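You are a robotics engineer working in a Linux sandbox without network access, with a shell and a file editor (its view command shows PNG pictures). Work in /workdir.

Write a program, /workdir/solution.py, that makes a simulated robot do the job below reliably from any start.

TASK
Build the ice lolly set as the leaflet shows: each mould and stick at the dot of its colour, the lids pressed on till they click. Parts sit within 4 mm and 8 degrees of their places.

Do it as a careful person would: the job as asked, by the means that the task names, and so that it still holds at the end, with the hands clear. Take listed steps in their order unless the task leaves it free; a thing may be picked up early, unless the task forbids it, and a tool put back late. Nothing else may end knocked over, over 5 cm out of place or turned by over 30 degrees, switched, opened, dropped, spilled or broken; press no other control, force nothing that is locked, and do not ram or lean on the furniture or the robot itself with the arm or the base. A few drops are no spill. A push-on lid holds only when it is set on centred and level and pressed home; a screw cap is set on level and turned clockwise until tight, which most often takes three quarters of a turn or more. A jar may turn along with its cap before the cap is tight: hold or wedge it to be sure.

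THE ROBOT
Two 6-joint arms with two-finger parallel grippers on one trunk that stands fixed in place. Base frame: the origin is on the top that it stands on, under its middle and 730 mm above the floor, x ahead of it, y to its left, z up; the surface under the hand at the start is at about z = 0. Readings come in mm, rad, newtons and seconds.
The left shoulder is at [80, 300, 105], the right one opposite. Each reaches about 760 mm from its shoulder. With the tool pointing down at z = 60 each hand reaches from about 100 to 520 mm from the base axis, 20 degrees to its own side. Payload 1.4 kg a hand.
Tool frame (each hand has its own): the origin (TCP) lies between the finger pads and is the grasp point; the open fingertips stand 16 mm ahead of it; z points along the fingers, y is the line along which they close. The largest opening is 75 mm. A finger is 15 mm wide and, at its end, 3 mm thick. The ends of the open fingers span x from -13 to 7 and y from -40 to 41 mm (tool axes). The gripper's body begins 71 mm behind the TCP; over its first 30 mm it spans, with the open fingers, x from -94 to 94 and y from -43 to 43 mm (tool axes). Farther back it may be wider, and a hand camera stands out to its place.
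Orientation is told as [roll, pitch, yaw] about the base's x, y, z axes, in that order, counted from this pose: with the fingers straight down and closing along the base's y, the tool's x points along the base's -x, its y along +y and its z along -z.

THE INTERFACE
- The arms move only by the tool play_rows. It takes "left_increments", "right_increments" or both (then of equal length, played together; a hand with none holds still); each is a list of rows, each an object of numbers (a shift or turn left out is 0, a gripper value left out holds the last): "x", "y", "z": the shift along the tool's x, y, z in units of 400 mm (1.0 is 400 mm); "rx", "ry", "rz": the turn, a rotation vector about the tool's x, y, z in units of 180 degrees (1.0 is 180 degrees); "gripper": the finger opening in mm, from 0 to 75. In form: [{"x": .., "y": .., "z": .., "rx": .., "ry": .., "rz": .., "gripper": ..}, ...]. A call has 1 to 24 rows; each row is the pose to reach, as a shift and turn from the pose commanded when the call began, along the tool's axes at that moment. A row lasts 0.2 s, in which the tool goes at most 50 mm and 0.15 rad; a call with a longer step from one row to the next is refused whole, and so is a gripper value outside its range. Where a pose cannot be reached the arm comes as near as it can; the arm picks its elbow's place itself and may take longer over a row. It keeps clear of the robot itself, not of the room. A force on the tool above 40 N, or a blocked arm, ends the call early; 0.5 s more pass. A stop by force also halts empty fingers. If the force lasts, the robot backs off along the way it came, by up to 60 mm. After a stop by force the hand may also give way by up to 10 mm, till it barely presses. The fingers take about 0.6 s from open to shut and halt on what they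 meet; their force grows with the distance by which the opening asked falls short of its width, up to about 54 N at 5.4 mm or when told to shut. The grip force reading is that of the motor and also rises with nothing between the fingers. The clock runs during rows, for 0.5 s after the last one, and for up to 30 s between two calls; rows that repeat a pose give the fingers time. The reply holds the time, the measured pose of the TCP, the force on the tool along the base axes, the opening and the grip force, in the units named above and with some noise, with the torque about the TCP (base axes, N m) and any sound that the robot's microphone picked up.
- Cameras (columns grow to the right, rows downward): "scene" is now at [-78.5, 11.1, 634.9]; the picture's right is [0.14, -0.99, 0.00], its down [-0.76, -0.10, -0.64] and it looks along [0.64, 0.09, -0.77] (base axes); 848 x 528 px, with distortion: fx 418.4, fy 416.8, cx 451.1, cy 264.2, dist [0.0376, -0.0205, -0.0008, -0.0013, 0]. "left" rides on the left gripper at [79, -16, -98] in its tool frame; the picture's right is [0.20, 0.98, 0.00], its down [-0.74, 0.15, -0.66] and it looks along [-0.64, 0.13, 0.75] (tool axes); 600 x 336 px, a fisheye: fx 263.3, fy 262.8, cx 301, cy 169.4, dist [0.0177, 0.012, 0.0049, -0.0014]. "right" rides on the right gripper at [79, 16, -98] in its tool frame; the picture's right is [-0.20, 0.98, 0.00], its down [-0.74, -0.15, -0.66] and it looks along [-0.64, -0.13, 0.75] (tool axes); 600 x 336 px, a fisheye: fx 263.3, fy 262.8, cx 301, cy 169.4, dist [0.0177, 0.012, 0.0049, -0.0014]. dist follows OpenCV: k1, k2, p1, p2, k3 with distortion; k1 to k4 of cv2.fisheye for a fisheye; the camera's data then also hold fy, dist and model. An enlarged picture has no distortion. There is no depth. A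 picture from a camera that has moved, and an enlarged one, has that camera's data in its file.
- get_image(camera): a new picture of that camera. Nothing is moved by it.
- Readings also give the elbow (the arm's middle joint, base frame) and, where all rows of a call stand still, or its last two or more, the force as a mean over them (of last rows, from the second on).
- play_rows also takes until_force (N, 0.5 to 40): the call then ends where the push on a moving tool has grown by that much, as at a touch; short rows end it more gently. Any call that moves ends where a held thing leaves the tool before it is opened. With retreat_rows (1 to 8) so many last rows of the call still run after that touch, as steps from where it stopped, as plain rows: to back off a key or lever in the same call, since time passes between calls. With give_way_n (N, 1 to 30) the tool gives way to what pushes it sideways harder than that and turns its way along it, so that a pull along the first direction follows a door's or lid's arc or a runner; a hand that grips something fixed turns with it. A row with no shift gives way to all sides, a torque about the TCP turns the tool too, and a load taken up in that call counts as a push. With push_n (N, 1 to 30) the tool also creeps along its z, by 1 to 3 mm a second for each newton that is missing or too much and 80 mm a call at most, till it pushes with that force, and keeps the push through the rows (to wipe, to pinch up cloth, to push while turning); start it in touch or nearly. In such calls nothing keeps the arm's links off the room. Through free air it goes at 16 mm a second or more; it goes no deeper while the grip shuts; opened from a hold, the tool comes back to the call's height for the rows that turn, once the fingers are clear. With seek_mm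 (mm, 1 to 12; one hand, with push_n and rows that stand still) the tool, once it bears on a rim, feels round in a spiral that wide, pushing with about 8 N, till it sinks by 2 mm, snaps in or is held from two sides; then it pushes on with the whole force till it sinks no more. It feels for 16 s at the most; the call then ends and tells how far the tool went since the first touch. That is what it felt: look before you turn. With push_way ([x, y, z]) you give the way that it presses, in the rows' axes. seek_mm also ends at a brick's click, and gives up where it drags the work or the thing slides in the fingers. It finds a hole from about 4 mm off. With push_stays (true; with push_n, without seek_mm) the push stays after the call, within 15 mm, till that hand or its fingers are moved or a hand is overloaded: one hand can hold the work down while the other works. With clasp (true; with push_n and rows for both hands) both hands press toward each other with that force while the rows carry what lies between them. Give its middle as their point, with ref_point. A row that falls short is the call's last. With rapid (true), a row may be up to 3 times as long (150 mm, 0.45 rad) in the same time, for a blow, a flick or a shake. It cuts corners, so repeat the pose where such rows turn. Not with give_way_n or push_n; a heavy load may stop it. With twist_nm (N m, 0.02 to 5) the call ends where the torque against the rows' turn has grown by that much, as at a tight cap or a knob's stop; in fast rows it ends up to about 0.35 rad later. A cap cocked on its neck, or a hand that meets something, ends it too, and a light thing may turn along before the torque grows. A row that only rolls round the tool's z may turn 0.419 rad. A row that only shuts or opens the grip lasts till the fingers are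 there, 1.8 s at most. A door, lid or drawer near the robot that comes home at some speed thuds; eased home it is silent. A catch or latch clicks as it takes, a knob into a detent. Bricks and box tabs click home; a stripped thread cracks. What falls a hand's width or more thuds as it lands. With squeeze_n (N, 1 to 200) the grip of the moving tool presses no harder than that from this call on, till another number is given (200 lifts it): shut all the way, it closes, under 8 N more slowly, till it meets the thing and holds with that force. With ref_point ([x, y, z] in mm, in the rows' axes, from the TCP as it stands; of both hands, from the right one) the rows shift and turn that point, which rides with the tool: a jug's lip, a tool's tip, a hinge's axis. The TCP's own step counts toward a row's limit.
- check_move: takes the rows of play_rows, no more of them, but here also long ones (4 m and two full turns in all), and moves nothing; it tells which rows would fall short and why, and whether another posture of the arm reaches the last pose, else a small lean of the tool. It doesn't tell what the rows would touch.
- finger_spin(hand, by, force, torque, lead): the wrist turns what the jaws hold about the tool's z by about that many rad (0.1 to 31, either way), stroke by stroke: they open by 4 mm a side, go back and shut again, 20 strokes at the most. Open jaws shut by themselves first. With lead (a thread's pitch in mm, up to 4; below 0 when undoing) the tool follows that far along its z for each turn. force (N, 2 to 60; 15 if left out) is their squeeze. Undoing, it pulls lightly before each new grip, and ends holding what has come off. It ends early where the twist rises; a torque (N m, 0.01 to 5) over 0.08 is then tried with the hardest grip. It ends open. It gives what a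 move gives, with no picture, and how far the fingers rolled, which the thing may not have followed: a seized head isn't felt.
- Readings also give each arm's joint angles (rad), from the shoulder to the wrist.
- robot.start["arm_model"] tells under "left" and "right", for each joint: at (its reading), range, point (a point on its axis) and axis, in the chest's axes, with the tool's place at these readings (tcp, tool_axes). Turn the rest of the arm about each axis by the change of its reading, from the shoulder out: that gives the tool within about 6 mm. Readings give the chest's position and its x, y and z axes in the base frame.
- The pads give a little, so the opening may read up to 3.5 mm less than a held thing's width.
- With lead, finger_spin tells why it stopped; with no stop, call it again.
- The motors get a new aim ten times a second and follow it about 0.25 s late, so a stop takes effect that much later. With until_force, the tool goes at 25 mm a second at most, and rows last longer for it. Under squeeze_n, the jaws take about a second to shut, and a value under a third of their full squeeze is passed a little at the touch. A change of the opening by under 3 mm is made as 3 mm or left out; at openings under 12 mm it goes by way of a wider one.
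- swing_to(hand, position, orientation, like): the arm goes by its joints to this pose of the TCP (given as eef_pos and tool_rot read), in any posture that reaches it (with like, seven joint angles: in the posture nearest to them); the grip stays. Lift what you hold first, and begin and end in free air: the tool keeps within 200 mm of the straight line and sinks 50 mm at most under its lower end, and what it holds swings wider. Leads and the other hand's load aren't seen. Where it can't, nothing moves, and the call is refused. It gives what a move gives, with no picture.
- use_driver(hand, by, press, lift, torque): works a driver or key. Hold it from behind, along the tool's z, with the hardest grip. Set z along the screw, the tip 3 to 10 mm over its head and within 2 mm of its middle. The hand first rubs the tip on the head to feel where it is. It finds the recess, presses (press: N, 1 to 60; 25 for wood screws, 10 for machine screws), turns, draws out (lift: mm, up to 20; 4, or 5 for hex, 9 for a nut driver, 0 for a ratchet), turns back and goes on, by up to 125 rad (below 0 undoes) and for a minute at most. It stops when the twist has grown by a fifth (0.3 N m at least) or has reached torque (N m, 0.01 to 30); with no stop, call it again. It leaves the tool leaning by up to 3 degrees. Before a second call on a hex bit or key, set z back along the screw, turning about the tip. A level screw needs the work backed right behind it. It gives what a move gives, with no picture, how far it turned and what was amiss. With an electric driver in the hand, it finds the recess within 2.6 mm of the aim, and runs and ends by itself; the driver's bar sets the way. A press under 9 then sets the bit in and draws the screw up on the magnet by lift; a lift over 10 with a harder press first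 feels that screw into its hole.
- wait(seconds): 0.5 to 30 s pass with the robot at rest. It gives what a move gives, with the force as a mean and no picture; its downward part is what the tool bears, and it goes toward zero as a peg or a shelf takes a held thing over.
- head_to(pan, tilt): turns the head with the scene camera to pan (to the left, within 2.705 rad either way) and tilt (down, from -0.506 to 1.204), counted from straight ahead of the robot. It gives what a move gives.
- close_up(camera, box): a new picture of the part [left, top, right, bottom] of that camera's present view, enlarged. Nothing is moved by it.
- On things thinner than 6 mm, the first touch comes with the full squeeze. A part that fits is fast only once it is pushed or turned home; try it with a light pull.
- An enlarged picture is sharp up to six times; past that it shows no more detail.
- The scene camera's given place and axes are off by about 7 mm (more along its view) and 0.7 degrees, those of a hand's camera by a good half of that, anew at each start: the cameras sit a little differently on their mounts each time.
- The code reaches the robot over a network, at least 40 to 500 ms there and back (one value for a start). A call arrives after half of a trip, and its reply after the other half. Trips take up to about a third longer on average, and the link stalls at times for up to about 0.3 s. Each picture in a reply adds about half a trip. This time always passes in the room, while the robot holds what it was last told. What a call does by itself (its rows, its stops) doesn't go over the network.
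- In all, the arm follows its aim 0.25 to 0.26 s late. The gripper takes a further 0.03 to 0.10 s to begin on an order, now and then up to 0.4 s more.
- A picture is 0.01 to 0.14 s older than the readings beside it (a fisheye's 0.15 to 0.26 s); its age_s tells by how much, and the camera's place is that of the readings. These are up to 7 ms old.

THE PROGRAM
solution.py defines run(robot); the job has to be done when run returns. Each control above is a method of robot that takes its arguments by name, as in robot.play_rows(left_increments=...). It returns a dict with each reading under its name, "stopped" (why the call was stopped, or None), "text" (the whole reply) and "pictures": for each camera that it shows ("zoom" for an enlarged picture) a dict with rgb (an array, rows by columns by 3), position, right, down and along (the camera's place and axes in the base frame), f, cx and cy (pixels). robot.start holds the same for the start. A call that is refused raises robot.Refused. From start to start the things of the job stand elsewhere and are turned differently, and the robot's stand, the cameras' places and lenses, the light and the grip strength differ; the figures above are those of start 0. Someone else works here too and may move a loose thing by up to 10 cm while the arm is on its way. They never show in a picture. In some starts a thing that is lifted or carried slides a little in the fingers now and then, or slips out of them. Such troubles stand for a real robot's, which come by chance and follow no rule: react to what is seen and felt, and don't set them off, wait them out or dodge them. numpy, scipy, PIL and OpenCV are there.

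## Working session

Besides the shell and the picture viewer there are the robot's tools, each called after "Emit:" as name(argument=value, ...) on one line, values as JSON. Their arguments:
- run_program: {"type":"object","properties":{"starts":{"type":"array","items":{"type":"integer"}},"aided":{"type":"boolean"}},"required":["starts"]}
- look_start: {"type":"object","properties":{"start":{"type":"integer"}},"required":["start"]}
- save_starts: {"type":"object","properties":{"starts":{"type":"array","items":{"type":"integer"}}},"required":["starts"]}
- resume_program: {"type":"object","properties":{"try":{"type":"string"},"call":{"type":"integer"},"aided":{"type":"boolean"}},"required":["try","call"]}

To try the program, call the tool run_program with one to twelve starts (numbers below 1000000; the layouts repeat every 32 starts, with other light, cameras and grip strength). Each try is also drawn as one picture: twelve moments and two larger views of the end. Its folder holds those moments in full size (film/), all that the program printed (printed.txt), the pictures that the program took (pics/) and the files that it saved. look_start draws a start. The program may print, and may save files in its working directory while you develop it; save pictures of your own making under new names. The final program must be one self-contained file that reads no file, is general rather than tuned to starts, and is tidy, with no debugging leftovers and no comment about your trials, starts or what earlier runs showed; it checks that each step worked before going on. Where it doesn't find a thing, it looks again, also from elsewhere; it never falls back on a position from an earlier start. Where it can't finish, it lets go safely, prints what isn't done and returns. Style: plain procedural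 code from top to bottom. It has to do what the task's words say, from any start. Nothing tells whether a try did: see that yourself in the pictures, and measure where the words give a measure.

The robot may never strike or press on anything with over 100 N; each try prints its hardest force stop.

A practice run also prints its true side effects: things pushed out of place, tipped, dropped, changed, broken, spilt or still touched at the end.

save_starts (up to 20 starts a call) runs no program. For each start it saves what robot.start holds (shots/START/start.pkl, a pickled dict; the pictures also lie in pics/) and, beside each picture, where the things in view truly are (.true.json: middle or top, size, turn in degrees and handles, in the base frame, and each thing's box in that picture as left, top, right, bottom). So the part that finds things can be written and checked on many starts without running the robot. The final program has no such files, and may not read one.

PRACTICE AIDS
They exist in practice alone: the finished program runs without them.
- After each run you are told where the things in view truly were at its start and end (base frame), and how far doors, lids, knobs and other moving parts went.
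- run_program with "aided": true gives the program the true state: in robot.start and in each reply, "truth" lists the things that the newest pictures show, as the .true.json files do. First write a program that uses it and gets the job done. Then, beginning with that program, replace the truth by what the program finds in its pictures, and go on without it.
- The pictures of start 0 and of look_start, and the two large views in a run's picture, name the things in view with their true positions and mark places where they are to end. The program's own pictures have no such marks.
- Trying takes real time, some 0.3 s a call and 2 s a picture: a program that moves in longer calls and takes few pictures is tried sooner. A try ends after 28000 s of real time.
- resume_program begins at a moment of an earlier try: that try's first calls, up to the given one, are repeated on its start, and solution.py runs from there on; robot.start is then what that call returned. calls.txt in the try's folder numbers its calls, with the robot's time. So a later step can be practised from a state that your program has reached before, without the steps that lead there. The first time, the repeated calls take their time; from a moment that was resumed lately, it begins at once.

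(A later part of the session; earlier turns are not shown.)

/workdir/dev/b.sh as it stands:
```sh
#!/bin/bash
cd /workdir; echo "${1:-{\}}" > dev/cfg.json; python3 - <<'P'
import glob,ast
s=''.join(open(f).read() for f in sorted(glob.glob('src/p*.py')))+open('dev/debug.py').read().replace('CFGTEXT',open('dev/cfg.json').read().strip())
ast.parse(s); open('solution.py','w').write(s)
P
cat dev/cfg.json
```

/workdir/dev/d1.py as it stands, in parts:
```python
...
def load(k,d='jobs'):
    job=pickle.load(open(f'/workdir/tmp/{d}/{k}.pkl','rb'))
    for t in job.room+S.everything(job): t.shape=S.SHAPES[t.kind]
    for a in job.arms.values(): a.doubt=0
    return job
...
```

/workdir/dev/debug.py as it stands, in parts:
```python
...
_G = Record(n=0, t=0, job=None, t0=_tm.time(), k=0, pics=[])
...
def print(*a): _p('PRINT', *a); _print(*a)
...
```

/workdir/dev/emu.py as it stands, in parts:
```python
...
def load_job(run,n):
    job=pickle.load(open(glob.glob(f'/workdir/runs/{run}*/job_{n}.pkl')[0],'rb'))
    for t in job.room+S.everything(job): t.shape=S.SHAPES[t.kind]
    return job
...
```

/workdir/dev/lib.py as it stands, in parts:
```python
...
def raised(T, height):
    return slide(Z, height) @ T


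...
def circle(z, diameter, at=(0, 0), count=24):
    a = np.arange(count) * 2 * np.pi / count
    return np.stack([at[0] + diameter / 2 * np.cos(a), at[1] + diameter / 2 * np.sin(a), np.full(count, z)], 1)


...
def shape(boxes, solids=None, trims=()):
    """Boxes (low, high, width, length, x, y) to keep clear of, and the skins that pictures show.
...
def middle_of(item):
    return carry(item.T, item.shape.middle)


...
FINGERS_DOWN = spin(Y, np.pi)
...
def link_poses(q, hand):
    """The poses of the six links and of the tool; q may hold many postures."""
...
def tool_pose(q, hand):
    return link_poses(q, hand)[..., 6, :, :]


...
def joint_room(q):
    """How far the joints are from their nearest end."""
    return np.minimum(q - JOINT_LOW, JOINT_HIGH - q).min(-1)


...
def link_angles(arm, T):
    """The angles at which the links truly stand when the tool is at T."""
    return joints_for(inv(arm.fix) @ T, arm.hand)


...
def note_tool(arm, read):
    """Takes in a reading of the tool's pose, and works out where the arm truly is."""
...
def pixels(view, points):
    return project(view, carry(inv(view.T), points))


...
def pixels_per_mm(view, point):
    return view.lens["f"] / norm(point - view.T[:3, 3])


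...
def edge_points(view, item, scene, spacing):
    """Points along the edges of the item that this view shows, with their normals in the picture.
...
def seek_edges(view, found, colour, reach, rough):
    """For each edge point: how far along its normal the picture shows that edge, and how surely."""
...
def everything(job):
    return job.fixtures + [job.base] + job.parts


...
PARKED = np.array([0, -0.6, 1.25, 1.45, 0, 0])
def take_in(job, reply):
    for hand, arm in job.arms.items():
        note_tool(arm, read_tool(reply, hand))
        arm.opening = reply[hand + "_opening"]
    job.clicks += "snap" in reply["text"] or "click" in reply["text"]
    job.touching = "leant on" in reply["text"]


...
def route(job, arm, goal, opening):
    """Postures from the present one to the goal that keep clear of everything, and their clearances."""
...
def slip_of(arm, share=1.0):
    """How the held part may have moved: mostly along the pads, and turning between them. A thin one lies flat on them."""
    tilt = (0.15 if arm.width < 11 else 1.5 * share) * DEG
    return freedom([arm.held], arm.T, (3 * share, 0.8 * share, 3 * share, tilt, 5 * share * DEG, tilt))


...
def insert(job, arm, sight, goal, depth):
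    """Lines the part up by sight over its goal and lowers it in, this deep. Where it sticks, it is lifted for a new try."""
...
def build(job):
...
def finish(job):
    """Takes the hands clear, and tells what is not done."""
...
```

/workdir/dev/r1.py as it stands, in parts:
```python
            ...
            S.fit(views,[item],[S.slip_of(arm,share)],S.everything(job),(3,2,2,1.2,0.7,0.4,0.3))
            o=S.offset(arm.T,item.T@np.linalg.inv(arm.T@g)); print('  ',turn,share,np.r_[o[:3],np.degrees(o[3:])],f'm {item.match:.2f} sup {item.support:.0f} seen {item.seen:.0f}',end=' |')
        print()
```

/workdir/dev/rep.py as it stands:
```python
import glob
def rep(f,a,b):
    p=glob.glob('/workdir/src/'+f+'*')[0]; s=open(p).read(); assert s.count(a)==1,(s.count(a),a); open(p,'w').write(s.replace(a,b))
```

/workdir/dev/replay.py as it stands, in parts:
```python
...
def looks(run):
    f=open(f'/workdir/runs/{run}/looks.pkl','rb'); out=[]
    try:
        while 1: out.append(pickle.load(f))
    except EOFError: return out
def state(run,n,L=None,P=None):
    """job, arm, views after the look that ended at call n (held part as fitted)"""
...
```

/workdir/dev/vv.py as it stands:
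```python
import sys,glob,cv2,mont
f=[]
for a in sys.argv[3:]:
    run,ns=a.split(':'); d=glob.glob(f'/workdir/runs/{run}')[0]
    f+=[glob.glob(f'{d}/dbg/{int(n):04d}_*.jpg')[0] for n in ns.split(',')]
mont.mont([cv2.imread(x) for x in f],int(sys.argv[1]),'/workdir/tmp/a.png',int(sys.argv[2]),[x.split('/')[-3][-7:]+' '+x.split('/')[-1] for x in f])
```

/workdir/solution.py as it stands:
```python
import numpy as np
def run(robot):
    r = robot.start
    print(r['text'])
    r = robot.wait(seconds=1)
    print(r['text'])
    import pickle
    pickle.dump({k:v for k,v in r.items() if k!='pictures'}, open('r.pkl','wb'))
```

```bash
cd /workdir; cp -r src src_bak7; cat src/p*.py > tmp/old_lib.py; python3 - <<'E'
import sys; sys.path.insert(0,'dev')
from rep import rep
rep('p3','''    """How far the hand is from where the robot halts it, short of its own shoulder and upper arm."""
    links, gaps = link_poses(q, "left"), []
''','''    """How far the hand is from where the robot halts it, short of its own shoulder and upper arm, or the wrist from
    the shoulder's upright axis, beyond which the arm turns over."""
    links = link_poses(q, "left")
    gaps = [(inv(links[..., 0, :, :]) @ links[..., 5, :, :])[..., 0, 3] - 10]
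''')
rep('p3','''    return np.minimum(*gaps)
''','''    return np.min(gaps, 0)
''')
rep('p6','''    up = -np.eye(6)[1]
    vias = [[]] + [[arm.angles + a * up, goal + b * up] for a, b in ((0.1, 0.1), (0.22, 0.22), (0.4, 0.4), (0.6, 0.6))]
''','''    ends = np.array([arm.angles, goal])
    up = -np.eye(6)[1] * (tool_pose(ends, arm.hand)[:, 2, 3:] < 340)
    vias = [[]] + [ends + lift * up for lift in (0.1, 0.22, 0.4, 0.6)]
''')
rep('p6','''        vias.append(list(np.array([arm.angles, goal]) + lifts * up + shake * job.random.uniform(0.2, 1.5)))
''','''        vias.append(ends + lifts * up + shake * job.random.uniform(0.2, 1.5))
''')
rep('p6','''    """Rows count from the commanded pose, which a stop leaves unknown. This commands it outright, where that can be done."""
    T = tool_pose(arm.command, arm.hand) @ inv(FINGERS_DOWN)
''','''    """Rows count from the commanded pose, which a stop leaves unknown. This commands it outright, where that can be done.

    An arm that has turned over is parked instead.
    """
    command = arm.command if joint_room(arm.command) > -0.5 else PARKED
    T = tool_pose(command, arm.hand) @ inv(FINGERS_DOWN)
''')
rep('p6','''        arm.astray = False

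''','''        arm.command, arm.astray = command, False

''')
E
cat > dev/t_route.py <<'E'
import sys; sys.path.insert(0,'dev'); sys.path.insert(0,'tmp')
from emu import *
import old_lib as O, copy
def radial(way):
    L=S.link_poses(way,'left'); return (S.inv(L[:,0])@L[:,5])[:,0,3].min()
rows=[]
for run in sorted(glob.glob('runs/049_*'))[:int(sys.argv[1])]:
    f=open(run+'/looks.pkl','rb'); looks=[]
    while True:
        try: looks.append(pickle.load(f))
        except EOFError: break
    jobs=sorted(int(p.split('_')[-1][:-4]) for p in glob.glob(run+'/job_*.pkl'))
    for n,who,hand,kind,q,*_ in looks:
        if who!='come_to': continue
        j=max(k for k in jobs if k<=n); job=load_job(run[5:],j); arm=job.arms[hand]
        if any(a.held is not None for a in job.arms.values()): continue
        for a in job.arms.values(): S.note_tool(a,S.tool_pose(S.PARKED,a.hand)); a.fix=a.stand
        goal=S.link_angles(arm,S.raised(arm.fix@S.tool_pose(q+arm.zero,hand),8)); row=[]
        for M in (O,S):
            t=time.time()
            try: way,gaps=M.route(job,arm,goal,50); row+=[len(way),gaps.min()-min(22,gaps[-1]),radial(way),time.time()-t]
            except M.Stuck: row+=[0,-99,0,time.time()-t]
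        rows.append(row)
        if row[2]<30 or row[5]<-3 or row[6]<30: print(run,n,kind,np.array(row))
print(len(rows),np.mean(rows,0))
E
python3 dev/t_route.py 10
```

```text
runs/049_start110 475 lid [57.   0.  -9.9  0.  54.   0.  30.4  0. ]
runs/049_start115 232 mould [50.   0.  -4.7  0.  47.   0.  34.4  0. ]
runs/049_start121 613 lid [ 70.    0.  -79.1   0.1  62.    0.   29.3   0.1]
192 [41.9  5.1 31.2  0.  41.9  1.6 32.2  0. ]
```

```bash
cd /workdir; cat > tmp/exp1.py <<'E'
def experiment(job):
    take_in(job, job.robot.wait(seconds=0.5))
    for arm in job.arms.values():
        arm.command, arm.astray = arm.q, True
    job.failures = 1
    _G.k = 97
    build(job); finish(job)
E
dev/b.sh '{"resume":"/workdir/runs/049_start124/job_421.pkl","exp":"/workdir/tmp/exp1.py","text":1}'
```

```text
{"resume":"/workdir/runs/049_start124/job_421.pkl","exp":"/workdir/tmp/exp1.py","text":1}
```

Emit:
resume_program(try="049_start124", call=425)

```text
start 124: the program ran to its end; ended at 525 s after 48 calls; force stops 0; side effects: none; picture: runs/051_start124/film.png
truly, at the start (base frame, mm): lolly stand base middle [377.0, 7.0, 13.0], turned -100.0 degrees; end frame middle [391.0, -313.0, 43.0], turned -2.0 degrees; end frame middle [456.0, -315.0, 43.0], turned -2.0 degrees; mould deck middle [364.0, -216.0, 24.0], turned -2.0 degrees; lolly mould middle [426.0, 460.0, 38.0], turned 42.0 degrees; lolly stick middle [445.0, 294.0, 58.0], turned 0.0 degrees; lolly mould middle [544.0, 326.0, 38.0], turned 137.0 degrees; lolly stick middle [337.0, 294.0, 58.0], turned 0.0 degrees; lolly mould middle [341.0, 460.0, 38.0], turned 17.0 degrees; lolly stick middle [499.0, 294.0, 58.0], turned 0.0 degrees; lolly mould middle [467.0, 393.0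, 47.0], turned -143.0 degrees; lolly stick middle [391.0, 294.0, 58.0], turned 0.0 degrees; lolly mould middle [289.0, 429.0, 38.0], turned -84.0 degrees; lolly stick middle [283.0, 294.0, 58.0], turned 0.0 degrees; lolly filler middle [308.0, -341.0, 41.0], turned 48.0 degrees; drip lid middle [311.0, 242.0, 17.0], turned 34.0 degrees
truly, at the end (base frame, mm): lolly stand base middle [376.0, 6.0, 13.0], turned -100.0 degrees; end frame middle [398.0, 136.0, 46.0], turned 80.0 degrees; end frame middle [354.0, -125.0, 46.0], turned 80.0 degrees; mould deck middle [376.0, 6.0, 65.0], turned -100.0 degrees; lolly mould middle [392.0, 104.0, 50.0], turned -100.0 degrees; lolly stick middle [444.0, 294.0, 58.0], turned 0.0 degrees; lolly mould middle [386.0, 64.0, 50.0], turned 80.0 degrees; lolly stick middle [336.0, 294.0, 58.0], turned 0.0 degrees; lolly mould middle [379.0, 25.0, 50.0], turned -100.0 degrees; lolly stick middle [498.0, 294.0, 58.0], turned 0.0 degrees; lolly mould middle [372.0, -13.0, 50.0], turned 80.0 degrees; lolly stick middle [390.0, 294.0, 58.0], turned 0.0 degrees; lolly mould middle [367.0, -53.0, 50.0], turned 80.0 degrees; lolly stick middle [282.0, 294.0, 58.0], turned 0.0 degrees; lolly filler middle [307.0, -341.0, 41.0], turned 48.0 degrees; drip lid middle [311.0, 242.0, 17.0], turned 34.0 degrees
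Trying again: the white lid has moved
seated 10 calls 469 real 53
```

```bash
cd /workdir; cut -c1-220 runs/051_start124/log.txt | head -24; grep -n -B7 -A2 "does not show" runs/049_start97/log.txt runs/049_start110/log.txt | cut -c1-290; python3 dev/vv.py 2 1000 049_start97:640,642,655,657
```

```text
[424 465s 2r]     route left 3 gaps 24 24 28 [ 0.  -0.6  1.2  1.4  0.   0. ]
[427 466s 5r] PLAN white lid [312.4 250.6  16.5] yaw 34.8 tilt 0.0 m 0.98/210 x 20 left cost 3.5 skew 0 tilt 27 ['48 [-4.   0.  22.8] [ 0.5  0.  -0.9]'] 
[427 466s 5r]     route left 119 gaps 27 10 10 [-0.7 -0.3  2.4  0.9  0.4 -1.9]
[430 478s 9r]     settle (3, 2) x 1 z 68.8 left [-0.6  2.3  0.6] 0.5deg F [0.2 0.3 2.4]
[432 478s 11r]   look come_to hand [-1.2  1.3 -0.4  0.1 -0.1 -0. ] | [-0.7 -0.3  0.  -0.2  0.5 -0.1] | lid 0.71/152
[432 478s 11r] PRINT Trying again: the white lid has moved
[433 480s 12r]     route left 90 gaps 12 12 28 [ 0.  -0.6  1.2  1.4  0.   0. ]
[437 488s 18r] PLAN white lid [391.7 225.2  16.5] yaw 0.4 tilt 0.0 m 0.97/198 x 20 left cost 3.3 skew 0 tilt 26 ['48 [-6.3  0.  18.9] [ 0.4  0.  -0.9]'] 
[437 488s 18r]     route left 38 gaps 27 17 17 [-0.3  0.   2.   0.7  0.1  0.3]
[439 494s 20r]     settle (3, 2) x 1 z 64.9 left [1.1 1.5 0.7] 0.2deg F [ 0.5 -1.1  1.4]
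[441 494s 22r]   look come_to hand [ 0.8 -0.8  0.2  0.1 -0.  -0.1] | [-0.3  0.   0.1  0.2 -0.1  0.1] | lid 0.98/394
[443 496s 22r]     settle (1.5, 3) x 2 z 52.0 left [0.2 0.9 0.4] 0.1deg F [ 1.5 -0.3 -0.1]
[444 497s 23r]     settle (1.1, 4) x 1 z 28.0 left [0.1 0.8 1.2] 0.1deg F [-0.7  0.   1.8]
[445 498s 24r]     fingers 0 45 -> 47.0 49.7
[448 500s 27r]   look see_held hand [-0.6  0.5  0.   0.   0.1  0. ] | [ 0.4  0.4 -0.8 -0.1  0.2 -0.1] | lid 0.78/249
[448 500s 27r]     route left 54 gaps 21 20 20 [-0.7  0.5  1.2  1.2 -0.4 -1. ]
[452 508s 34r]   stand [-0.4  0.6  0.  -0.  -0.   0.2] 0.16
[454 508s 36r]   look aim hand [-4.  -0.8 -0.8  0.1 -0.4 -0.7] | [-0.5  0.1  0.6 -0.1 -0.4 -0. ] [ 0.2  0.7  0.  -0.   0.  -0.7] | lid 0.87/200 base 0.50/702 deck 0.98/735 mould 0.82/72 mould 0.89/192 mould 0.86/195 lid 
[455 510s 37r]     settle (2, 2) x 1 z 118.2 left [ 0.6 -0.9 -0.7] 0.2deg F [-3.3  2.5 -2. ]
[456 511s 37r]     settle (1.2, 3) x 1 z 109.2 left [-0.  -0.5 -2.4] 0.2deg F [ 2.4 -1.4  1.9]
[458 511s 39r]   look aim hand [-0.7  0.6  0.9 -0.1 -0.2 -0.2] | [ 0.7 -0.2 -2.6 -0.1 -6.   0. ] [ 0.2 -0.2  0.   0.   0.  -0. ] | lid 0.71/164 base 0.47/714 deck 0.98/734 mould 0.82/55 mould 0.81/119 mould 0.86/191 lid 
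[460 513s 41r]     settle (0.6, 7) x 2 z 106.6 left [-0.  -0.2  0.4] 0.1deg F [ 1.5 -0.5  1.6]
[463 517s 45r]     press 8 moved [ 0.5 -0.7 -1.8] high 1.0 clicks 1
[464 520s 48r]    TEXT ['heard: snap']
runs/049_start97/log.txt-348-[619 630s 662r]   stand [-0.1  0.9  0.  -0.  -0.  -0.3] 0.32
runs/049_start97/log.txt-349-[621 630s 664r]   look aim hand [-0.6 -0.3 -0.1 -0.2 -0.8 -0.2] | [ 0.3  0.2 -0.3  0.1  0.3  0.1] [ 0.1 -0.4  0.   0.  -0.   0.2] | lid 0.69/214 base 0.46/523 deck 0.99/730 mould 0.74/56 mould 0.79/169 mould 0.58/88 lid 0.80/173 lid 0.97/313
runs/049_start97/log.txt-350-[622 632s 665r]     settle (2, 2) x 1 z 125.6 left [-0.6 -0.6 -0.4] 0.5deg F [3.6 5.  0.6]
runs/049_start97/log.txt-351-[623 633s 666r]     settle (1.2, 3) x 1 z 116.6 left [-0.6 -0.5 -1.2] 0.6deg F [3.7 4.1 2.3]
runs/049_start97/log.txt-352-[625 633s 668r]   look aim hand [-0.4  0.   0.1 -0.3  0.   0.1] | [ 1.8  0.3 -1.9  0.2 -6.7 -0. ] [-0.  -0.2  0.   0.  -0.   0.1] | lid 0.41/202 base 0.43/558 deck 0.98/697 mould 0.72/51 mould 0.71/99 mould 0.59/55 lid 0.98/180 lid 0.96/280
runs/049_start97/log.txt-353-[627 633s 670r]   look see_held hand [-1.1  1.  -0.9 -0.  -0.   0. ] | [ 2.5  0.7 -2.6  0.6 -7.4  0.2] | lid 0.48/207
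runs/049_start97/log.txt-354-[627 633s 672r] FAILED white lid [338.4  55.6  99.6] yaw -259.5 tilt 0.5 m 0.48/207 off [-2.3 -0.6 11.1]
runs/049_start97/log.txt:355:[627 633s 672r] PRINT Trying again: the white lid does not show in the fingers
runs/049_start97/log.txt-356-[631 638s 676r]   look see_held hand [ 1.1 -1.   0.8 -0.1 -0.   0.1] | [ 0.1 -0.3 -0.2 -0.7 -0.1 -0.5] | lid 0.77/197
runs/049_start97/log.txt-357-[631 638s 678r]     route right 4 gaps 38 20 20 [0.8 0.5 1.2 1.1 0.4 0.8]
runs/049_start97/log.txt-358-[634 641s 682r]   stand [-0.1 -0.1  0.  -0.  -0.  -0. ] 0.28
runs/049_start97/log.txt-359-[636 641s 685r]   look aim hand [-0.9  0.1 -1.4 -0.3 -0.5 -0.1] | [ 0.1  0.2 -0.1  0.4  0.1  0.4] [ 0.2  0.1  0.   0.  -0.  -0. ] | lid 0.72/213 base 0.46/518 deck 0.98/733 mould 0.76/66 mould 0.80/179 mould 0.61/98 lid 0.79/164 lid 0.92/303
runs/049_start97/log.txt-360-[637 643s 686r]     settle (2, 2) x 1 z 125.4 left [ 0. -0. -0.] 0.2deg F [-2.2 -0.1 -1.2]
runs/049_start97/log.txt-361-[638 644s 686r]     settle (1.2, 3) x 1 z 116.4 left [-0.5  0.2 -0.6] 0.0deg F [2.8 2.2 1.9]
runs/049_start97/log.txt-362-[640 644s 688r]   look aim hand [-0.2 -0.6  0.1 -0.2 -0.1  0. ] | [ 1.   0.4  0.  -0.4 -9.   0.1] [-0.1 -0.1 -0.   0.  -0.   0.1] | lid 0.37/212 base 0.41/560 deck 0.99/685 mould 0.77/60 mould 0.68/98 mould 0.51/60 lid 0.81/178 lid 0.91/272
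runs/049_start97/log.txt-363-[642 644s 690r]   look see_held hand [-1.1  1.3 -0.7 -0.  -0.   0. ] | [ 2.3  0.5 -2.5 -0.2 -7.3  0.1] | lid 0.46/204
runs/049_start97/log.txt-364-[642 644s 692r] FAILED white lid [338.7  54.6  99.3] yaw -259.4 tilt 0.4 m 0.47/206 off [-1.2 -0.6 10.8]
runs/049_start97/log.txt:365:[642 644s 692r] PRINT Trying again: the white lid does not show in the fingers
runs/049_start97/log.txt-366-[646 649s 697r]   look see_held hand [ 0.8 -1.   0.5 -0.1 -0.1  0. ] | [ 0.1  0.2 -0.3  0.1  0.2  0.1] | lid 0.79/194
runs/049_start97/log.txt-367-[646 649s 697r]     route right 3 gaps 37 20 20 [0.8 0.5 1.2 1.1 0.4 0.9]
runs/049_start97/log.txt-368-[649 651s 700r]   stand [-0.  -0.1 -0.  -0.  -0.  -0. ] 0.29
runs/049_start97/log.txt-369-[651 651s 702r]   look aim hand [-1.4  0.6 -0.4 -0.1 -0.6  0.1] | [-0.1 -0.   0.2  0.1 -0.   0. ] [ 0.2  0.2  0.   0.  -0.   0. ] | lid 0.70/215 base 0.45/498 deck 0.99/734 mould 0.69/55 mould 0.80/182 mould 0.66/86 lid 0.80/173 lid 0.98/310
runs/049_start97/log.txt-370-[652 653s 703r]     settle (2, 2) x 1 z 125.5 left [0.3 0.6 2.1] 0.2deg F [-3.  -0.8 -2.2]
runs/049_start97/log.txt-371-[653 654s 704r]     settle (1.2, 3) x 1 z 116.5 left [-0.7  0.4 -1.7] 0.1deg F [5.8 3.9 1.7]
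runs/049_start97/log.txt-372-[655 654s 706r]   look aim hand [-0.1 -0.1  0.9 -0.2 -0.1 -0. ] | [ 1.6  0.3 -2.  -0.3 -4.2  0. ] [-0.2 -0.2 -0.   0.  -0.   0. ] | lid 0.41/189 base 0.41/557 deck 0.98/700 mould 0.70/51 mould 0.58/120 mould 0.50/60 lid 0.81/183 lid 0.96/277
runs/049_start97/log.txt-373-[657 654s 709r]   look see_held hand [-1.5  1.1 -1.2 -0.  -0.   0. ] | [ 2.4  0.6 -2.2  0.2 -7.   0. ] | lid 0.46/216
runs/049_start97/log.txt-374-[657 654s 711r] FAILED white lid [338.6  54.7 100.6] yaw -259.4 tilt 0.2 m 0.49/218 off [-1.3 -0.6 12.1]
runs/049_start97/log.txt:375:[657 654s 711r] PRINT Trying again: the white lid does not show in the fingers
runs/049_start97/log.txt-376-[661 659s 718r]   look see_held hand [ 1.  -1.2  0.4 -0.1 -0.   0. ] | [ 0.4  0.2 -0.6 -0.1  0.3 -0.1] | lid 0.77/193
runs/049_start97/log.txt-377-[661 659s 723r]     route right 28 gaps 38 38 46 [1.  0.1 2.  0.9 0.5 1.1]
--
runs/049_start110/log.txt-276-[429 628s 560r]   stand [ 0.  -0.1  0.   0.  -0.   0. ] 0.29
runs/049_start110/log.txt-277-[431 628s 563r]   look aim hand [-3.5 -1.3 -1.9  0.1 -0.1 -0.2] | [-2.2  1.1  3.3 -0.5 -1.6 -0.6] [-0.1  0.   0.   0.  -0.  -0. ] | lid 0.82/190 base 0.57/490 deck 0.97/803 mould 0.80/80 mould 0.88/199 mould 0.90/284 lid 0.99/135
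runs/049_start110/log.txt-278-[432 632s 564r]     settle (2, 2) x 1 z 121.4 left [-0.  -0.2  1.2] 0.3deg F [-4.7  3.8 -2.1]
runs/049_start110/log.txt-279-[435 635s 566r]     settle (1.2, 3) x 3 z 112.4 left [ 1.1 -0.3  0.4] 0.2deg F [ 6.2 -4.6  1.9]
runs/049_start110/log.txt-280-[437 635s 569r]   look aim hand [-1.4  0.4 -0.9  0.1  0.1  0. ] | [-0.5  0.2  0.8  0.  -0.6 -0.1] [-0.  -0.2  0.   0.  -0.   0. ] | lid 0.59/180 base 0.48/519 deck 0.99/751 mould 0.84/60 mould 0.83/108 mould 0.87/275 lid 0.98/182
runs/049_start110/log.txt-281-[439 635s 572r]   look see_held hand [-0.   0.7 -0.   0.   0.  -0. ] | [-0.1  0.1  0.2  0.2 -0.2  0.2] | lid 0.66/176
runs/049_start110/log.txt-282-[439 635s 573r] FAILED white lid [397.7 -26.2  97.6] yaw -85.0 tilt 0.4 m 0.66/177 off [ 0.1 -2.5  9.1]
runs/049_start110/log.txt:283:[439 635s 573r] PRINT Trying again: the white lid does not show in the fingers
runs/049_start110/log.txt-284-[443 643s 578r]   look see_held hand [-0.5 -0.2  0.3 -0.1 -0.1  0.1] | [ 0.6 -0.1 -0.9  0.2  0.5  0.2] | lid 0.81/178
runs/049_start110/log.txt-285-[443 643s 579r]     route left 3 gaps 38 22 22 [-0.7  0.6  1.   1.2 -0.3 -0.7]
```

View /workdir/tmp/a.png

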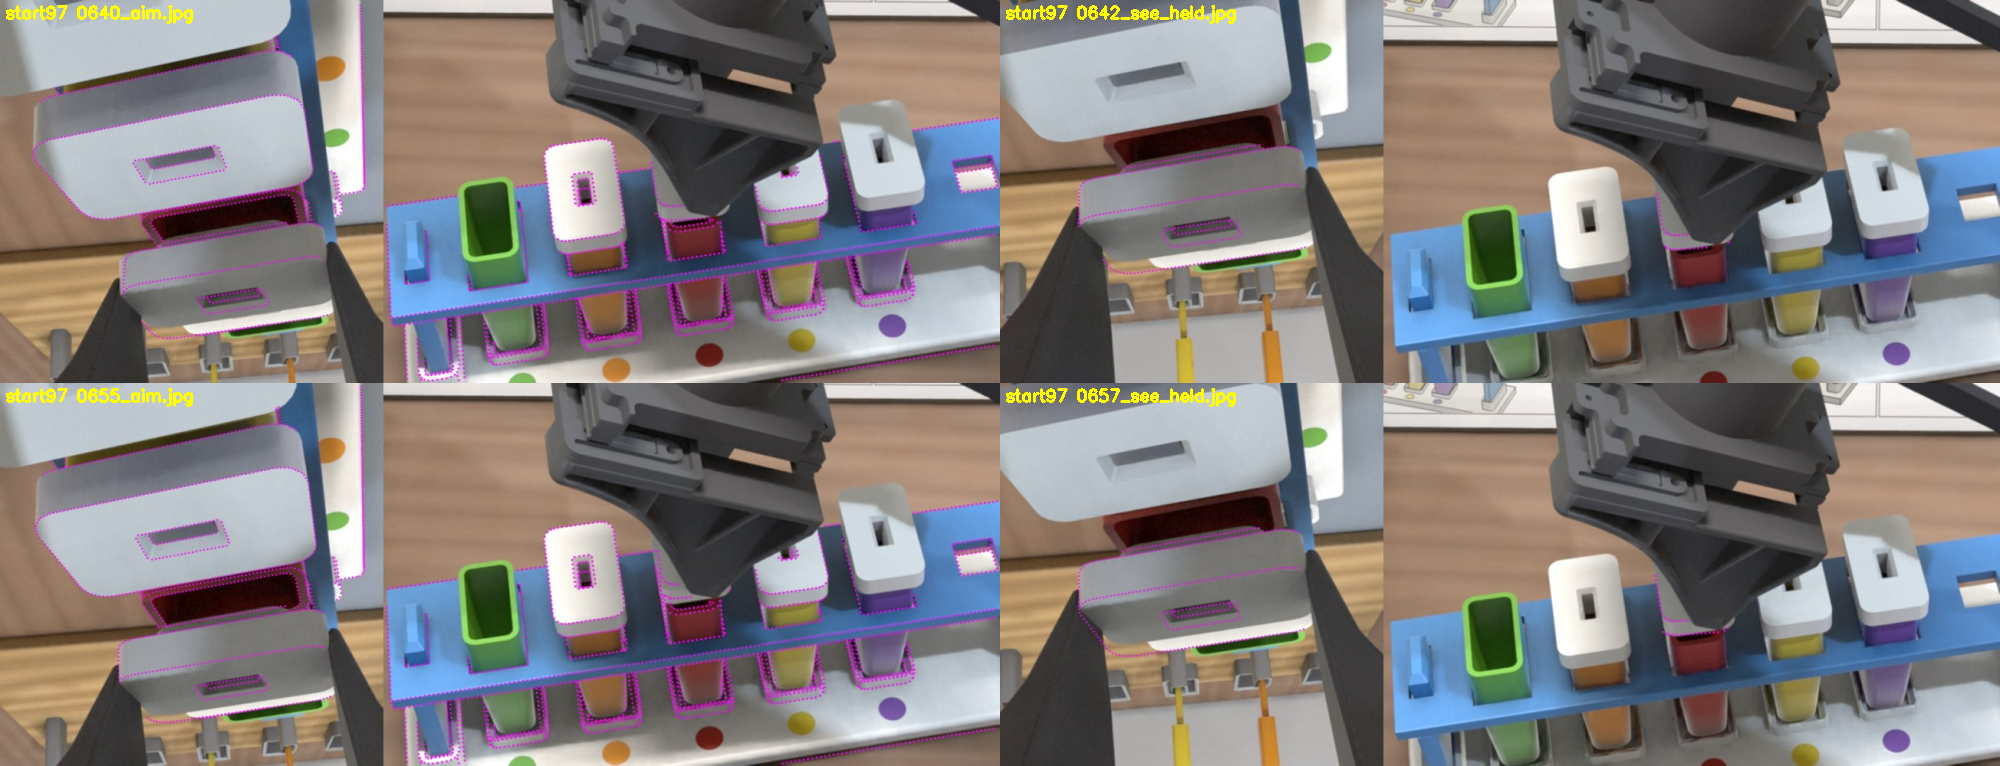

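```bash
cd /workdir; cat src/p4*.py; cat dev/r5.py dev/replay.py
```

```text
# ---------------------------------------------------------------- pictures

# For each colour: the middle and half width of its hues, and its least and greatest saturation.
COLOURS = {"red": (4, 12, 0.58, 2), "orange": (28.5, 8.5, 0.68, 2), "yellow": (47, 9.5, 0.62, 2),
           "green": (97, 30, 0.42, 2), "purple": (275, 27, 0.33, 2), "blue": (215, 14, 0.38, 2),
           "pink": (337, 22, 0.22, 0.7)}
LOLLIES = ["purple", "yellow", "red", "orange", "green"]


def likeness(image, colour, pale=False):
    """For each pixel, from 0 to 1, how much it is of this colour; with pale, also where gloss washes it out."""
    hue, saturation, value = np.moveaxis(cv2.cvtColor(image, cv2.COLOR_RGB2HSV), -1, 0)
    if colour == "grey" or colour == "white" and pale:
        return np.clip((0.38 - saturation) / 0.15, 0, 1) * np.clip(value / 0.15 - 1, 0, 1)
    if colour == "white":
        return np.clip((0.28 - saturation) / 0.18, 0, 1) * np.clip(value - 0.05, 0, 1)
    middle, width, least, most = COLOURS[colour]
    off = np.abs((hue - middle + 180) % 360 - 180)
    rich = saturation / (least + 0.15) if pale else (saturation - least) / 0.1 + 0.5
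    return (np.clip((width - off) / (6 if pale else 3) + 0.5 + 0.3 * pale, 0, 1) * np.clip(rich, 0, 1)
            * np.clip((most - saturation) / 0.1 + 0.5, 0, 1) * np.clip((value - 0.03) / 0.05, 0, 1))


def project(view, points):
    """The pixels of points that are given in the camera's axes."""
    lens, k = view.lens, view.lens.get("dist")
    if lens.get("model") == "fisheye":
        out = np.hypot(points[..., 0], points[..., 1]) + 1e-9
        angle = np.minimum(np.arctan2(out, points[..., 2]), 1.8)
        scale = angle * np.polyval(np.r_[k[::-1], 1], angle ** 2) / out
        x, y = points[..., 0] * scale, points[..., 1] * scale
    else:
        depth = np.maximum(points[..., 2], 1.0)
        x, y = points[..., 0] / depth, points[..., 1] / depth
        if k is not None:
            r2 = np.minimum(x * x + y * y, 2.5)
            scale = 1 + k[0] * r2 + k[1] * r2 ** 2 + k[4] * r2 ** 3
            x, y = (x * scale + 2 * k[2] * x * y + k[3] * (r2 + 2 * x * x),
                    y * scale + 2 * k[3] * x * y + k[2] * (r2 + 2 * y * y))
    return np.stack([lens["f"] * x + lens["cx"], lens.get("fy", lens["f"]) * y + lens["cy"]], -1)


def pixels(view, points):
    return project(view, carry(inv(view.T), points))


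def in_picture(view, uv, border=4):
    rows, columns = view.image.shape[:2]
    return (uv >= border).all(-1) & (uv[..., 0] < columns - border) & (uv[..., 1] < rows - border)


def colours_at(view, uv):
    uv = uv.astype(np.float32)
    return cv2.remap(view.image, uv[..., 0], uv[..., 1], cv2.INTER_LINEAR, borderMode=cv2.BORDER_REPLICATE)


def sight_line(view, uv):
    """The direction in which the camera sees a pixel, or each of many."""
    flat = np.zeros(np.shape(uv))
    for _ in range(8):
        angle = norm(flat, axis=-1, keepdims=True) * (view.lens.get("model") == "fisheye")
        ray = np.concatenate([flat * np.sinc(angle / np.pi), np.cos(angle)], -1)
        flat = flat + (uv - project(view, ray)) / view.lens["f"]
    return unit(ray) @ view.T[:3, :3].T


def at_height(view, uv, z):
    ray = sight_line(view, uv)
    return view.T[:3, 3] + ray * (z - view.T[2, 3]) / np.minimum(ray[..., 2:], -0.05)


def pixels_per_mm(view, point):
    return view.lens["f"] / norm(point - view.T[:3, 3])


def new_view(job, camera, picture):
    """A picture with its colour cast taken out, and where its camera truly was."""
    image = cv2.GaussianBlur(picture["rgb"].astype(np.float32), (0, 0), 0.8)
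    if camera not in job.white:
        darkest = image.min(2)
        job.white[camera] = image[darkest > np.percentile(darkest, 97)].mean(0)
    view = Record(camera=camera, lens={k: v for k, v in picture.items() if k != "rgb"}, image=image / job.white[camera])
    if camera == "scene":
        view.T = job.scene_T = camera_pose(picture) @ job.scene_mount
    else:
        arm = job.arms[camera]
        note_tool(arm, camera_pose(picture) @ inv(arm.told_mount))
        view.T = arm.T @ arm.mount
    view.robot = [part for arm in job.arms.values() for part in parts_now(arm)[:3 if arm.hand == camera else 6]]
    job.lenses.setdefault(camera, view)
    return view


def wide_view(job, camera):
    return new_view(job, camera, job.robot.get_image(camera=camera)["pictures"][camera])


def close_view(job, camera, points, border=6):
    """An enlarged picture of the part of the camera's view that holds these points."""
    whole = job.lenses[camera]
    T = job.scene_T if camera == "scene" else job.arms[camera].T @ job.arms[camera].mount
    uv = project(whole, carry(inv(T), points))
    size = np.array(whole.image.shape[1::-1])
    low, high = np.clip(uv.min(0) - border, 0, size), np.clip(uv.max(0) + border, 0, size)
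    half = np.maximum((high - low) / 2, size / 11 if camera == "scene" else 36)
    middle = np.clip((low + high) / 2, half, size - half)
    box = [int(round(v)) for v in (*(middle - half), *(middle + half))]
    return new_view(job, camera, job.robot.close_up(camera=camera, box=box)["pictures"]["zoom"])


# ---------------------------------------------------------------- fitting shapes to pictures

def behind(view, points, things, slack=0.3):
    """Which points (in the camera's axes) lie behind one of the things."""
    out = np.zeros(len(points), bool)
    far = norm(points, axis=1)
    rays = (points / far[:, None]).astype(np.float32)
    to_camera = inv(view.T)
    for item in things:
        M = to_camera @ item.T
        middle = carry(M, item.shape.middle)
        along = rays @ middle
        near = np.flatnonzero(~out & (middle @ middle - along ** 2 < item.shape.radius ** 2)
                              & (far > along - item.shape.radius))
        if len(near):
            a, b, c = np.moveaxis(carry(M, item.shape.faces), 1, 0)
            planes = np.array([np.cross(a, b), np.cross(b, c), np.cross(c, a)])
            volume = (planes[0] * c).sum(1)
            facing = volume < -1e-6
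            sides = rays[near] @ planes[:, facing].transpose(0, 2, 1).astype(np.float32)
            inside = (sides <= 0).all(0) & (sides.sum(0) * (far[near, None] - slack) < volume[facing])
            out[near] = inside.any(1)
    return out


def edge_points(view, item, scene, spacing):
    """Points along the edges of the item that this view shows, with their normals in the picture.

    At a border (1) the item's colour ends along the normal, or begins (-1).
    """
    M = inv(view.T) @ item.T
    edges = item.shape.edges
    start, end = carry(M, edges[:, 0]), carry(M, edges[:, 1])
    left, right = edges[:, 2] @ M[:3, :3].T, edges[:, 3] @ M[:3, :3].T
    left_seen, right_seen = (left * start).sum(1) < 0, (right * start).sum(1) < 0
    convex = (np.cross(left, right) * (end - start)).sum(1) > -1e-6
    outline = (left_seen != right_seen) & convex
    crease = left_seen & right_seen & ((left * right).sum(1) < 0.8)
    shown = np.where(left_seen[:, None], left, right)
    upper = shown @ view.T[2, :3] > 0.3
    if item.kind == "lid":     # the far edge of a side seen at a glance is easily taken for its near one
        outline &= upper | ((shown * unit(start)).sum(1) < -0.28)
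    length = np.minimum(norm(project(view, end) - project(view, start), axis=1), 1500)
    count = np.where((outline | crease) & (start[:, 2] > 15) & (end[:, 2] > 15), length / spacing + 0.6, 0).astype(int)
    k = np.repeat(np.arange(len(edges)), count)
    share = (np.arange(len(k)) - np.repeat(np.cumsum(count) - count, count) + 0.5) / count[k]
    points = start[k] + (end - start)[k] * share[:, None]
    keep = in_picture(view, project(view, points)) & (carry(inv(M), points)[:, 2] > item.sunk)
    points, k = points[keep], k[keep]
    keep = ~behind(view, points + 0.05 * (left + right)[k], [item] + [s for s in scene if s is not item] + view.robot)
    points, k = points[keep], k[keep]
    uv = project(view, points)
    way = unit(end - start)[k] * np.where(left_seen[k], 1, -1)[:, None]
    along = unit(project(view, points + 0.01 * way) - uv)
    normal = np.stack([-along[:, 1], along[:, 0]], 1)
    slope = np.stack([((project(view, points + 0.01 * axis) - uv) * normal).sum(1) for axis in (X, Y, Z)], 1) / 0.01
    beyond = 20 * (points + 2.5 * slope / (slope ** 2).sum(1, keepdims=True))
    alike = behind(view, beyond, [item] + [s for s in scene if s.colour == item.colour == "blue" and s is not item])
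    outline, lighter = outline[k] & ~alike, np.where(crease[k], (right - left)[k] @ view.T[2, :3], 0)
    border = outline * 1.0
    if item.colour == "white":     # only its upper faces look white
        border = border * upper[k] - np.sign(lighter) * (np.abs(lighter) > 0.7) * convex[k]
    return Record(points=carry(view.T, points), uv=uv, along=along, normal=normal, slope=slope @ view.T[:3, :3].T,
                  outline=outline, lighter=lighter, border=border)


def seek_edges(view, found, colour, reach, rough):
    """For each edge point: how far along its normal the picture shows that edge, and how surely."""
    steps = np.arange(-int(2.5 * reach) - 6, int(2.5 * reach) + 7)
    across = found.uv[:, None] + steps[:, None] * found.normal[:, None]
    line = sum(colours_at(view, across + side * found.along[:, None]) for side in (-1.5, 0, 1.5)) / 3
    white = colour == "white"
    own = likeness(line, colour, pale=not (white and rough))
    inner, outer = (own[:, :-6] + own[:, 1:-5]) / 2, (own[:, 6:] + own[:, 5:-1]) / 2
    ending = (inner - outer) * found.border[:, None]
    if rough:
        change = np.maximum(ending, 0) + 0.3 * (own[:, 2:-4] - own[:, 4:-2]) * found.border[:, None]
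        sure = np.clip(2.5 * ending - 0.3, 0, 1)
    else:
        step = line[:, 4:-2] - line[:, 2:-4]
        change = norm(step, axis=2)
        wrong_way = step.sum(2) * found.lighter[:, None] * (np.abs(found.lighter[:, None]) > 0.25) < 0
        within = np.minimum(inner, outer) * np.where(wrong_way, 0.3 if white else 0.2, 0.7)
        bounding = inner * (1 - 0.45 * outer) if white else np.clip(0.28 + 1.5 * (inner - outer), 0, 1)
        fitting = np.where(found.outline[:, None], bounding, within)
        sure = fitting * np.clip(change / (norm(line[:, 3:-3], axis=2) + 0.15) / 0.07 - 0.25, 0, 1)
    before, here, after = change[:, :-2], change[:, 1:-1], change[:, 2:]
    place = steps[4:-4] + np.clip(0.5 * (before - after) / np.minimum(before - 2 * here + after, -1e-9), -1, 1)
    sure = sure[:, 1:-1] * ((here > before) & (here >= after))
    best = (sure * np.sqrt(np.abs(here)) * np.exp(-0.5 * (place / reach) ** 2)).argmax(1)
    rows = np.arange(len(best))
    return place[rows, best], sure[rows, best]


def freedom(members, frame, doubt):
    """Things and views that may move as one, along the axes of frame, by about doubt."""
    return Record(members=members, frame=frame.copy(), doubt=np.array(doubt, float), moved=np.zeros(6))


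def fit(views, targets, freedoms, scene, reaches=(3, 2, 1.2, 0.7, 0.4, 0.3), rough=()):
    """Moves the freedoms' members till the targets' edges lie on those of the views.

    Each round looks as far as its reach (mm); the rough rounds come first and go by colour alone.
    Each target gets the length of its outline in view (seen), the share of it that was found (match),
    and the length of all its edges found less that of the outline missed (support).
    """
    # Besides, the outlines in each view may all lie a little too far in or out.
    weight = np.concatenate([f.doubt for f in freedoms] + [np.full(len(views), 0.4)]) ** -2
    for number, reach in enumerate(tuple(rough) + tuple(reaches)):
        rows, tally = [(np.zeros((0, len(weight))),) + (np.zeros(0),) * 5], []
        for view in views:
            for item in targets:
                scale = pixels_per_mm(view, middle_of(item))
                spacing = np.clip(scale * item.shape.radius / 16, 3, 9) * (1.5 if number < len(rough) else 1)
                found = edge_points(view, item, scene, spacing)
                if len(found.uv) < 4:
                    continue
                window = np.clip(reach * scale, 1.0, 60)
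                miss, sure = seek_edges(view, found, item.colour, window, number < len(rough))
                slopes = []
                for f in freedoms:
                    sign = any(m is item for m in f.members) - any(m is view for m in f.members)
                    lever = np.cross(found.points - f.frame[:3, 3], found.slope)
                    slopes += [sign * found.slope @ f.frame[:3, :3], sign * lever @ f.frame[:3, :3]]
                slopes += [found.border[:, None] * (other is view) for other in views]
                noise = (0.4 ** 2 + (0.08 * scale) ** 2 + (0.4 * window) ** 2) * 20 / spacing
                rows.append((np.hstack(slopes), miss, sure, *np.outer([noise, window, 0.8 + 0.3 * scale], miss * 0 + 1)))
                tally.append((item, found.outline | (found.border != 0), spacing / scale))
        slopes, miss, sure, noise, window, tolerance = (np.concatenate(column) for column in zip(*rows))
        moved, step = np.concatenate([f.moved for f in freedoms] + [np.zeros(len(views))]), np.zeros(len(weight))
        for _ in range(5):
            trust = sure / noise / (1 + ((miss - slopes @ step) / window) ** 2) ** 2
            knowledge = slopes.T @ (slopes * trust[:, None])
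            step = np.linalg.solve(knowledge + np.diag(weight), slopes.T @ (trust * miss) - weight * moved)
        for k, f in enumerate(freedoms):
            f.moved = f.moved + step[6 * k:6 * k + 6]
            motion = nudge(f.frame, step[6 * k:6 * k + 6])
            f.frame = motion @ f.frame
            for member in f.members:
                member.T = motion @ member.T
    hit, first = (np.abs(miss - slopes @ step) < tolerance) * np.clip(5 * sure - 0.75, 0, 1), 0
    for item in targets:
        item.match = item.seen = item.support = 0.0
    for item, outline, length in tally:
        own, first = hit[first:first + len(outline)], first + len(outline)
        item.match += length * (outline * own).sum()
        item.seen += length * outline.sum()
        item.support += length * (own.sum() - (outline * (1 - own)).sum())
    for item in targets:
        item.match /= max(item.seen, 10)


from replay import *
# show which outline points are hit (green) / missed (red); creases cyan/blue
ims=[]
for a in sys.argv[1:]:
    run,n=a.split(':'); job,arm,views=state(run,int(n)); item=arm.held
    S.fit(views,[item],[S.slip_of(arm,.5),S.freedom(views[1:],arm.T,S.spread(.7,.7,.02,.02))],S.everything(job),(1.2,.7,.4,.3))
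    row=[]
    for v in views:
        sc=S.pixels_per_mm(v,S.middle_of(item)); f=S.edge_points(v,item,S.everything(job),5); miss,sure=S.seek_edges(v,f,item.colour,max(.3*sc,1),False)
        hit=(abs(miss)<.8+.3*sc)*np.clip(5*sure-.75,0,1); c=S.pixels(v,S.middle_of(item)); k=400/(max(70,2.6*item.shape.radius)*sc)
        M=np.array([[k,0,200-k*c[0]],[0,k,200-k*c[1]]]); im=cv2.warpAffine((255*np.clip(v.image/np.percentile(v.image,99.5),0,1)**.75).astype(np.uint8)[...,::-1],M,(400,400),flags=cv2.INTER_CUBIC)
        for uv,h,o in zip(f.uv,hit,f.outline|(f.border!=0)): cv2.circle(im,tuple(np.int32((uv-c)*k+200)),1,((0,200,0) if h>.5 else (0,0,255)) if o else ((255,255,0) if h>.5 else (255,0,0)),-1)
        row.append(im)
    im=np.hstack(row); cv2.putText(im,f'{a} {item.match:.2f}',(5,15),0,.5,(0,255,255),1); ims.append(im)
if len(ims)%2: ims.append(ims[0]*0)
cv2.imwrite('/workdir/tmp/a.png',np.vstack([np.hstack(ims[i:i+2]) for i in range(0,len(ims),2)]))
from emu import *
def looks(run):
    f=open(f'/workdir/runs/{run}/looks.pkl','rb'); out=[]
    try:
        while 1: out.append(pickle.load(f))
    except EOFError: return out
def state(run,n,L=None,P=None):
    """job, arm, views after the look that ended at call n (held part as fitted)"""
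    L=L or looks(run); P=P or pic_index(run)
    js=sorted(int(f.split('_')[-1][:-4]) for f in glob.glob(f'/workdir/runs/{run}/job_*.pkl'))
    job=load_job(run,max(j for j in js if j<n))
    _,who,hand,kind,q,trail,fix0,fix,T,grasp=next(l for l in L if l[0]==n)
    arm=job.arms[hand]; arm.q,arm.trail,arm.fix,arm.T,arm.grasp=q,trail,fix,T,grasp
    j0=max(j for j in js if j<n)
    line=[l for l in open(f'/workdir/runs/{run}/log.txt') if 'PLAN' in l and int(l[1:].split()[0])<n][-1]
    import re
    pos=np.array([float(x) for x in re.search(r'\[([^\]]*)\] yaw',line).group(1).split()])
    col=line.split('PLAN ')[1].split()[0]
    item=min((t for t in job.parts if t.kind==kind and t.colour==col),key=lambda t:np.linalg.norm(S.middle_of(t)-pos),default=None)
    if item is None or np.linalg.norm(S.middle_of(item)-pos)>20: item=S.thing(kind,col); job.parts.append(item)
    w=float(re.findall(r"'(\d+) \[",line)[-1]); arm.held,arm.width,arm.opening=item,w,w-1; item.sunk=-1
    o=S.other_arm(job,arm); o.angles=S.PARKED
    views=[S.new_view(job,c,read_pic(P[k])) for c,k in ((hand,n-1),('scene',n))]
    return job,arm,views
```

```bash
cd /workdir; cat > dev/r6.py <<'E'
from replay import *
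ims=[]
for a in sys.argv[1:]:
    run,n=a.split(':'); n=int(n); L=looks(run); job,arm,views=state(run,n,L); item=arm.held
    k=[l[0] for l in L].index(n); g0=L[k-1][-1]
    for reaches in ((.7,.4,.3),(3,2,2,1.2,.7,.4,.3)):
        item.T=arm.T@g0; f=S.slip_of(arm,.5)
        S.fit(views,[item],[f],S.everything(job),reaches)
        print(a,reaches[0],f'm {item.match:.2f} sup {item.support:.0f} seen {item.seen:.0f}',np.r_[f.moved[:3],np.degrees(f.moved[3:])])
        row=[]
        for v in views:
            sc=S.pixels_per_mm(v,S.middle_of(item)); f=S.edge_points(v,item,S.everything(job),5); miss,sure=S.seek_edges(v,f,item.colour,max(.3*sc,1),False)
            hit=(abs(miss)<.8+.3*sc)*np.clip(5*sure-.75,0,1); c=S.pixels(v,S.middle_of(item)); k=400/(max(70,2.6*item.shape.radius)*sc)
            M=np.array([[k,0,200-k*c[0]],[0,k,200-k*c[1]]]); im=cv2.warpAffine((255*np.clip(v.image/np.percentile(v.image,99.5),0,1)**.75).astype(np.uint8)[...,::-1],M,(400,400),flags=cv2.INTER_CUBIC)
            for uv,h,o in zip(f.uv,hit,f.outline|(f.border!=0)): cv2.circle(im,tuple(np.int32((uv-c)*k+200)),1,((0,200,0) if h>.5 else (0,0,255)) if o else ((255,255,0) if h>.5 else (255,0,0)),-1)
            row.append(im)
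        im=np.hstack(row); cv2.putText(im,f'{a} {item.match:.2f}',(5,15),0,.5,(0,255,255),1); ims.append(im)
cv2.imwrite('/workdir/tmp/a.png',np.vstack([np.hstack(ims[i:i+2]) for i in range(0,len(ims),2)]))
E
python3 dev/r6.py 049_start97:640 049_start97:655 049_start110:437
```

```text
049_start97:640 0.7 m 0.60 sup 82 seen 200 [-0.1 -0.   0.2  0.3 -0.2  0.1]
049_start97:640 3 m 0.41 sup -1 seen 208 [ 1.   0.6  0.2 -0.7 -8.8 -0.1]
049_start97:655 0.7 m 0.50 sup 52 seen 199 [-0.2 -0.1  0.4  0.1 -0.2  0.1]
049_start97:655 3 m 0.46 sup 22 seen 195 [ 1.7  0.4 -2.1 -0.3 -4.  -0. ]
049_start110:437 0.7 m 0.60 sup 58 seen 178 [-0.3  0.2  0.6  0.1 -0.7  0.1]
049_start110:437 3 m 0.60 sup 58 seen 178 [-0.3  0.2  0.5  0.2 -0.7  0.1]
```

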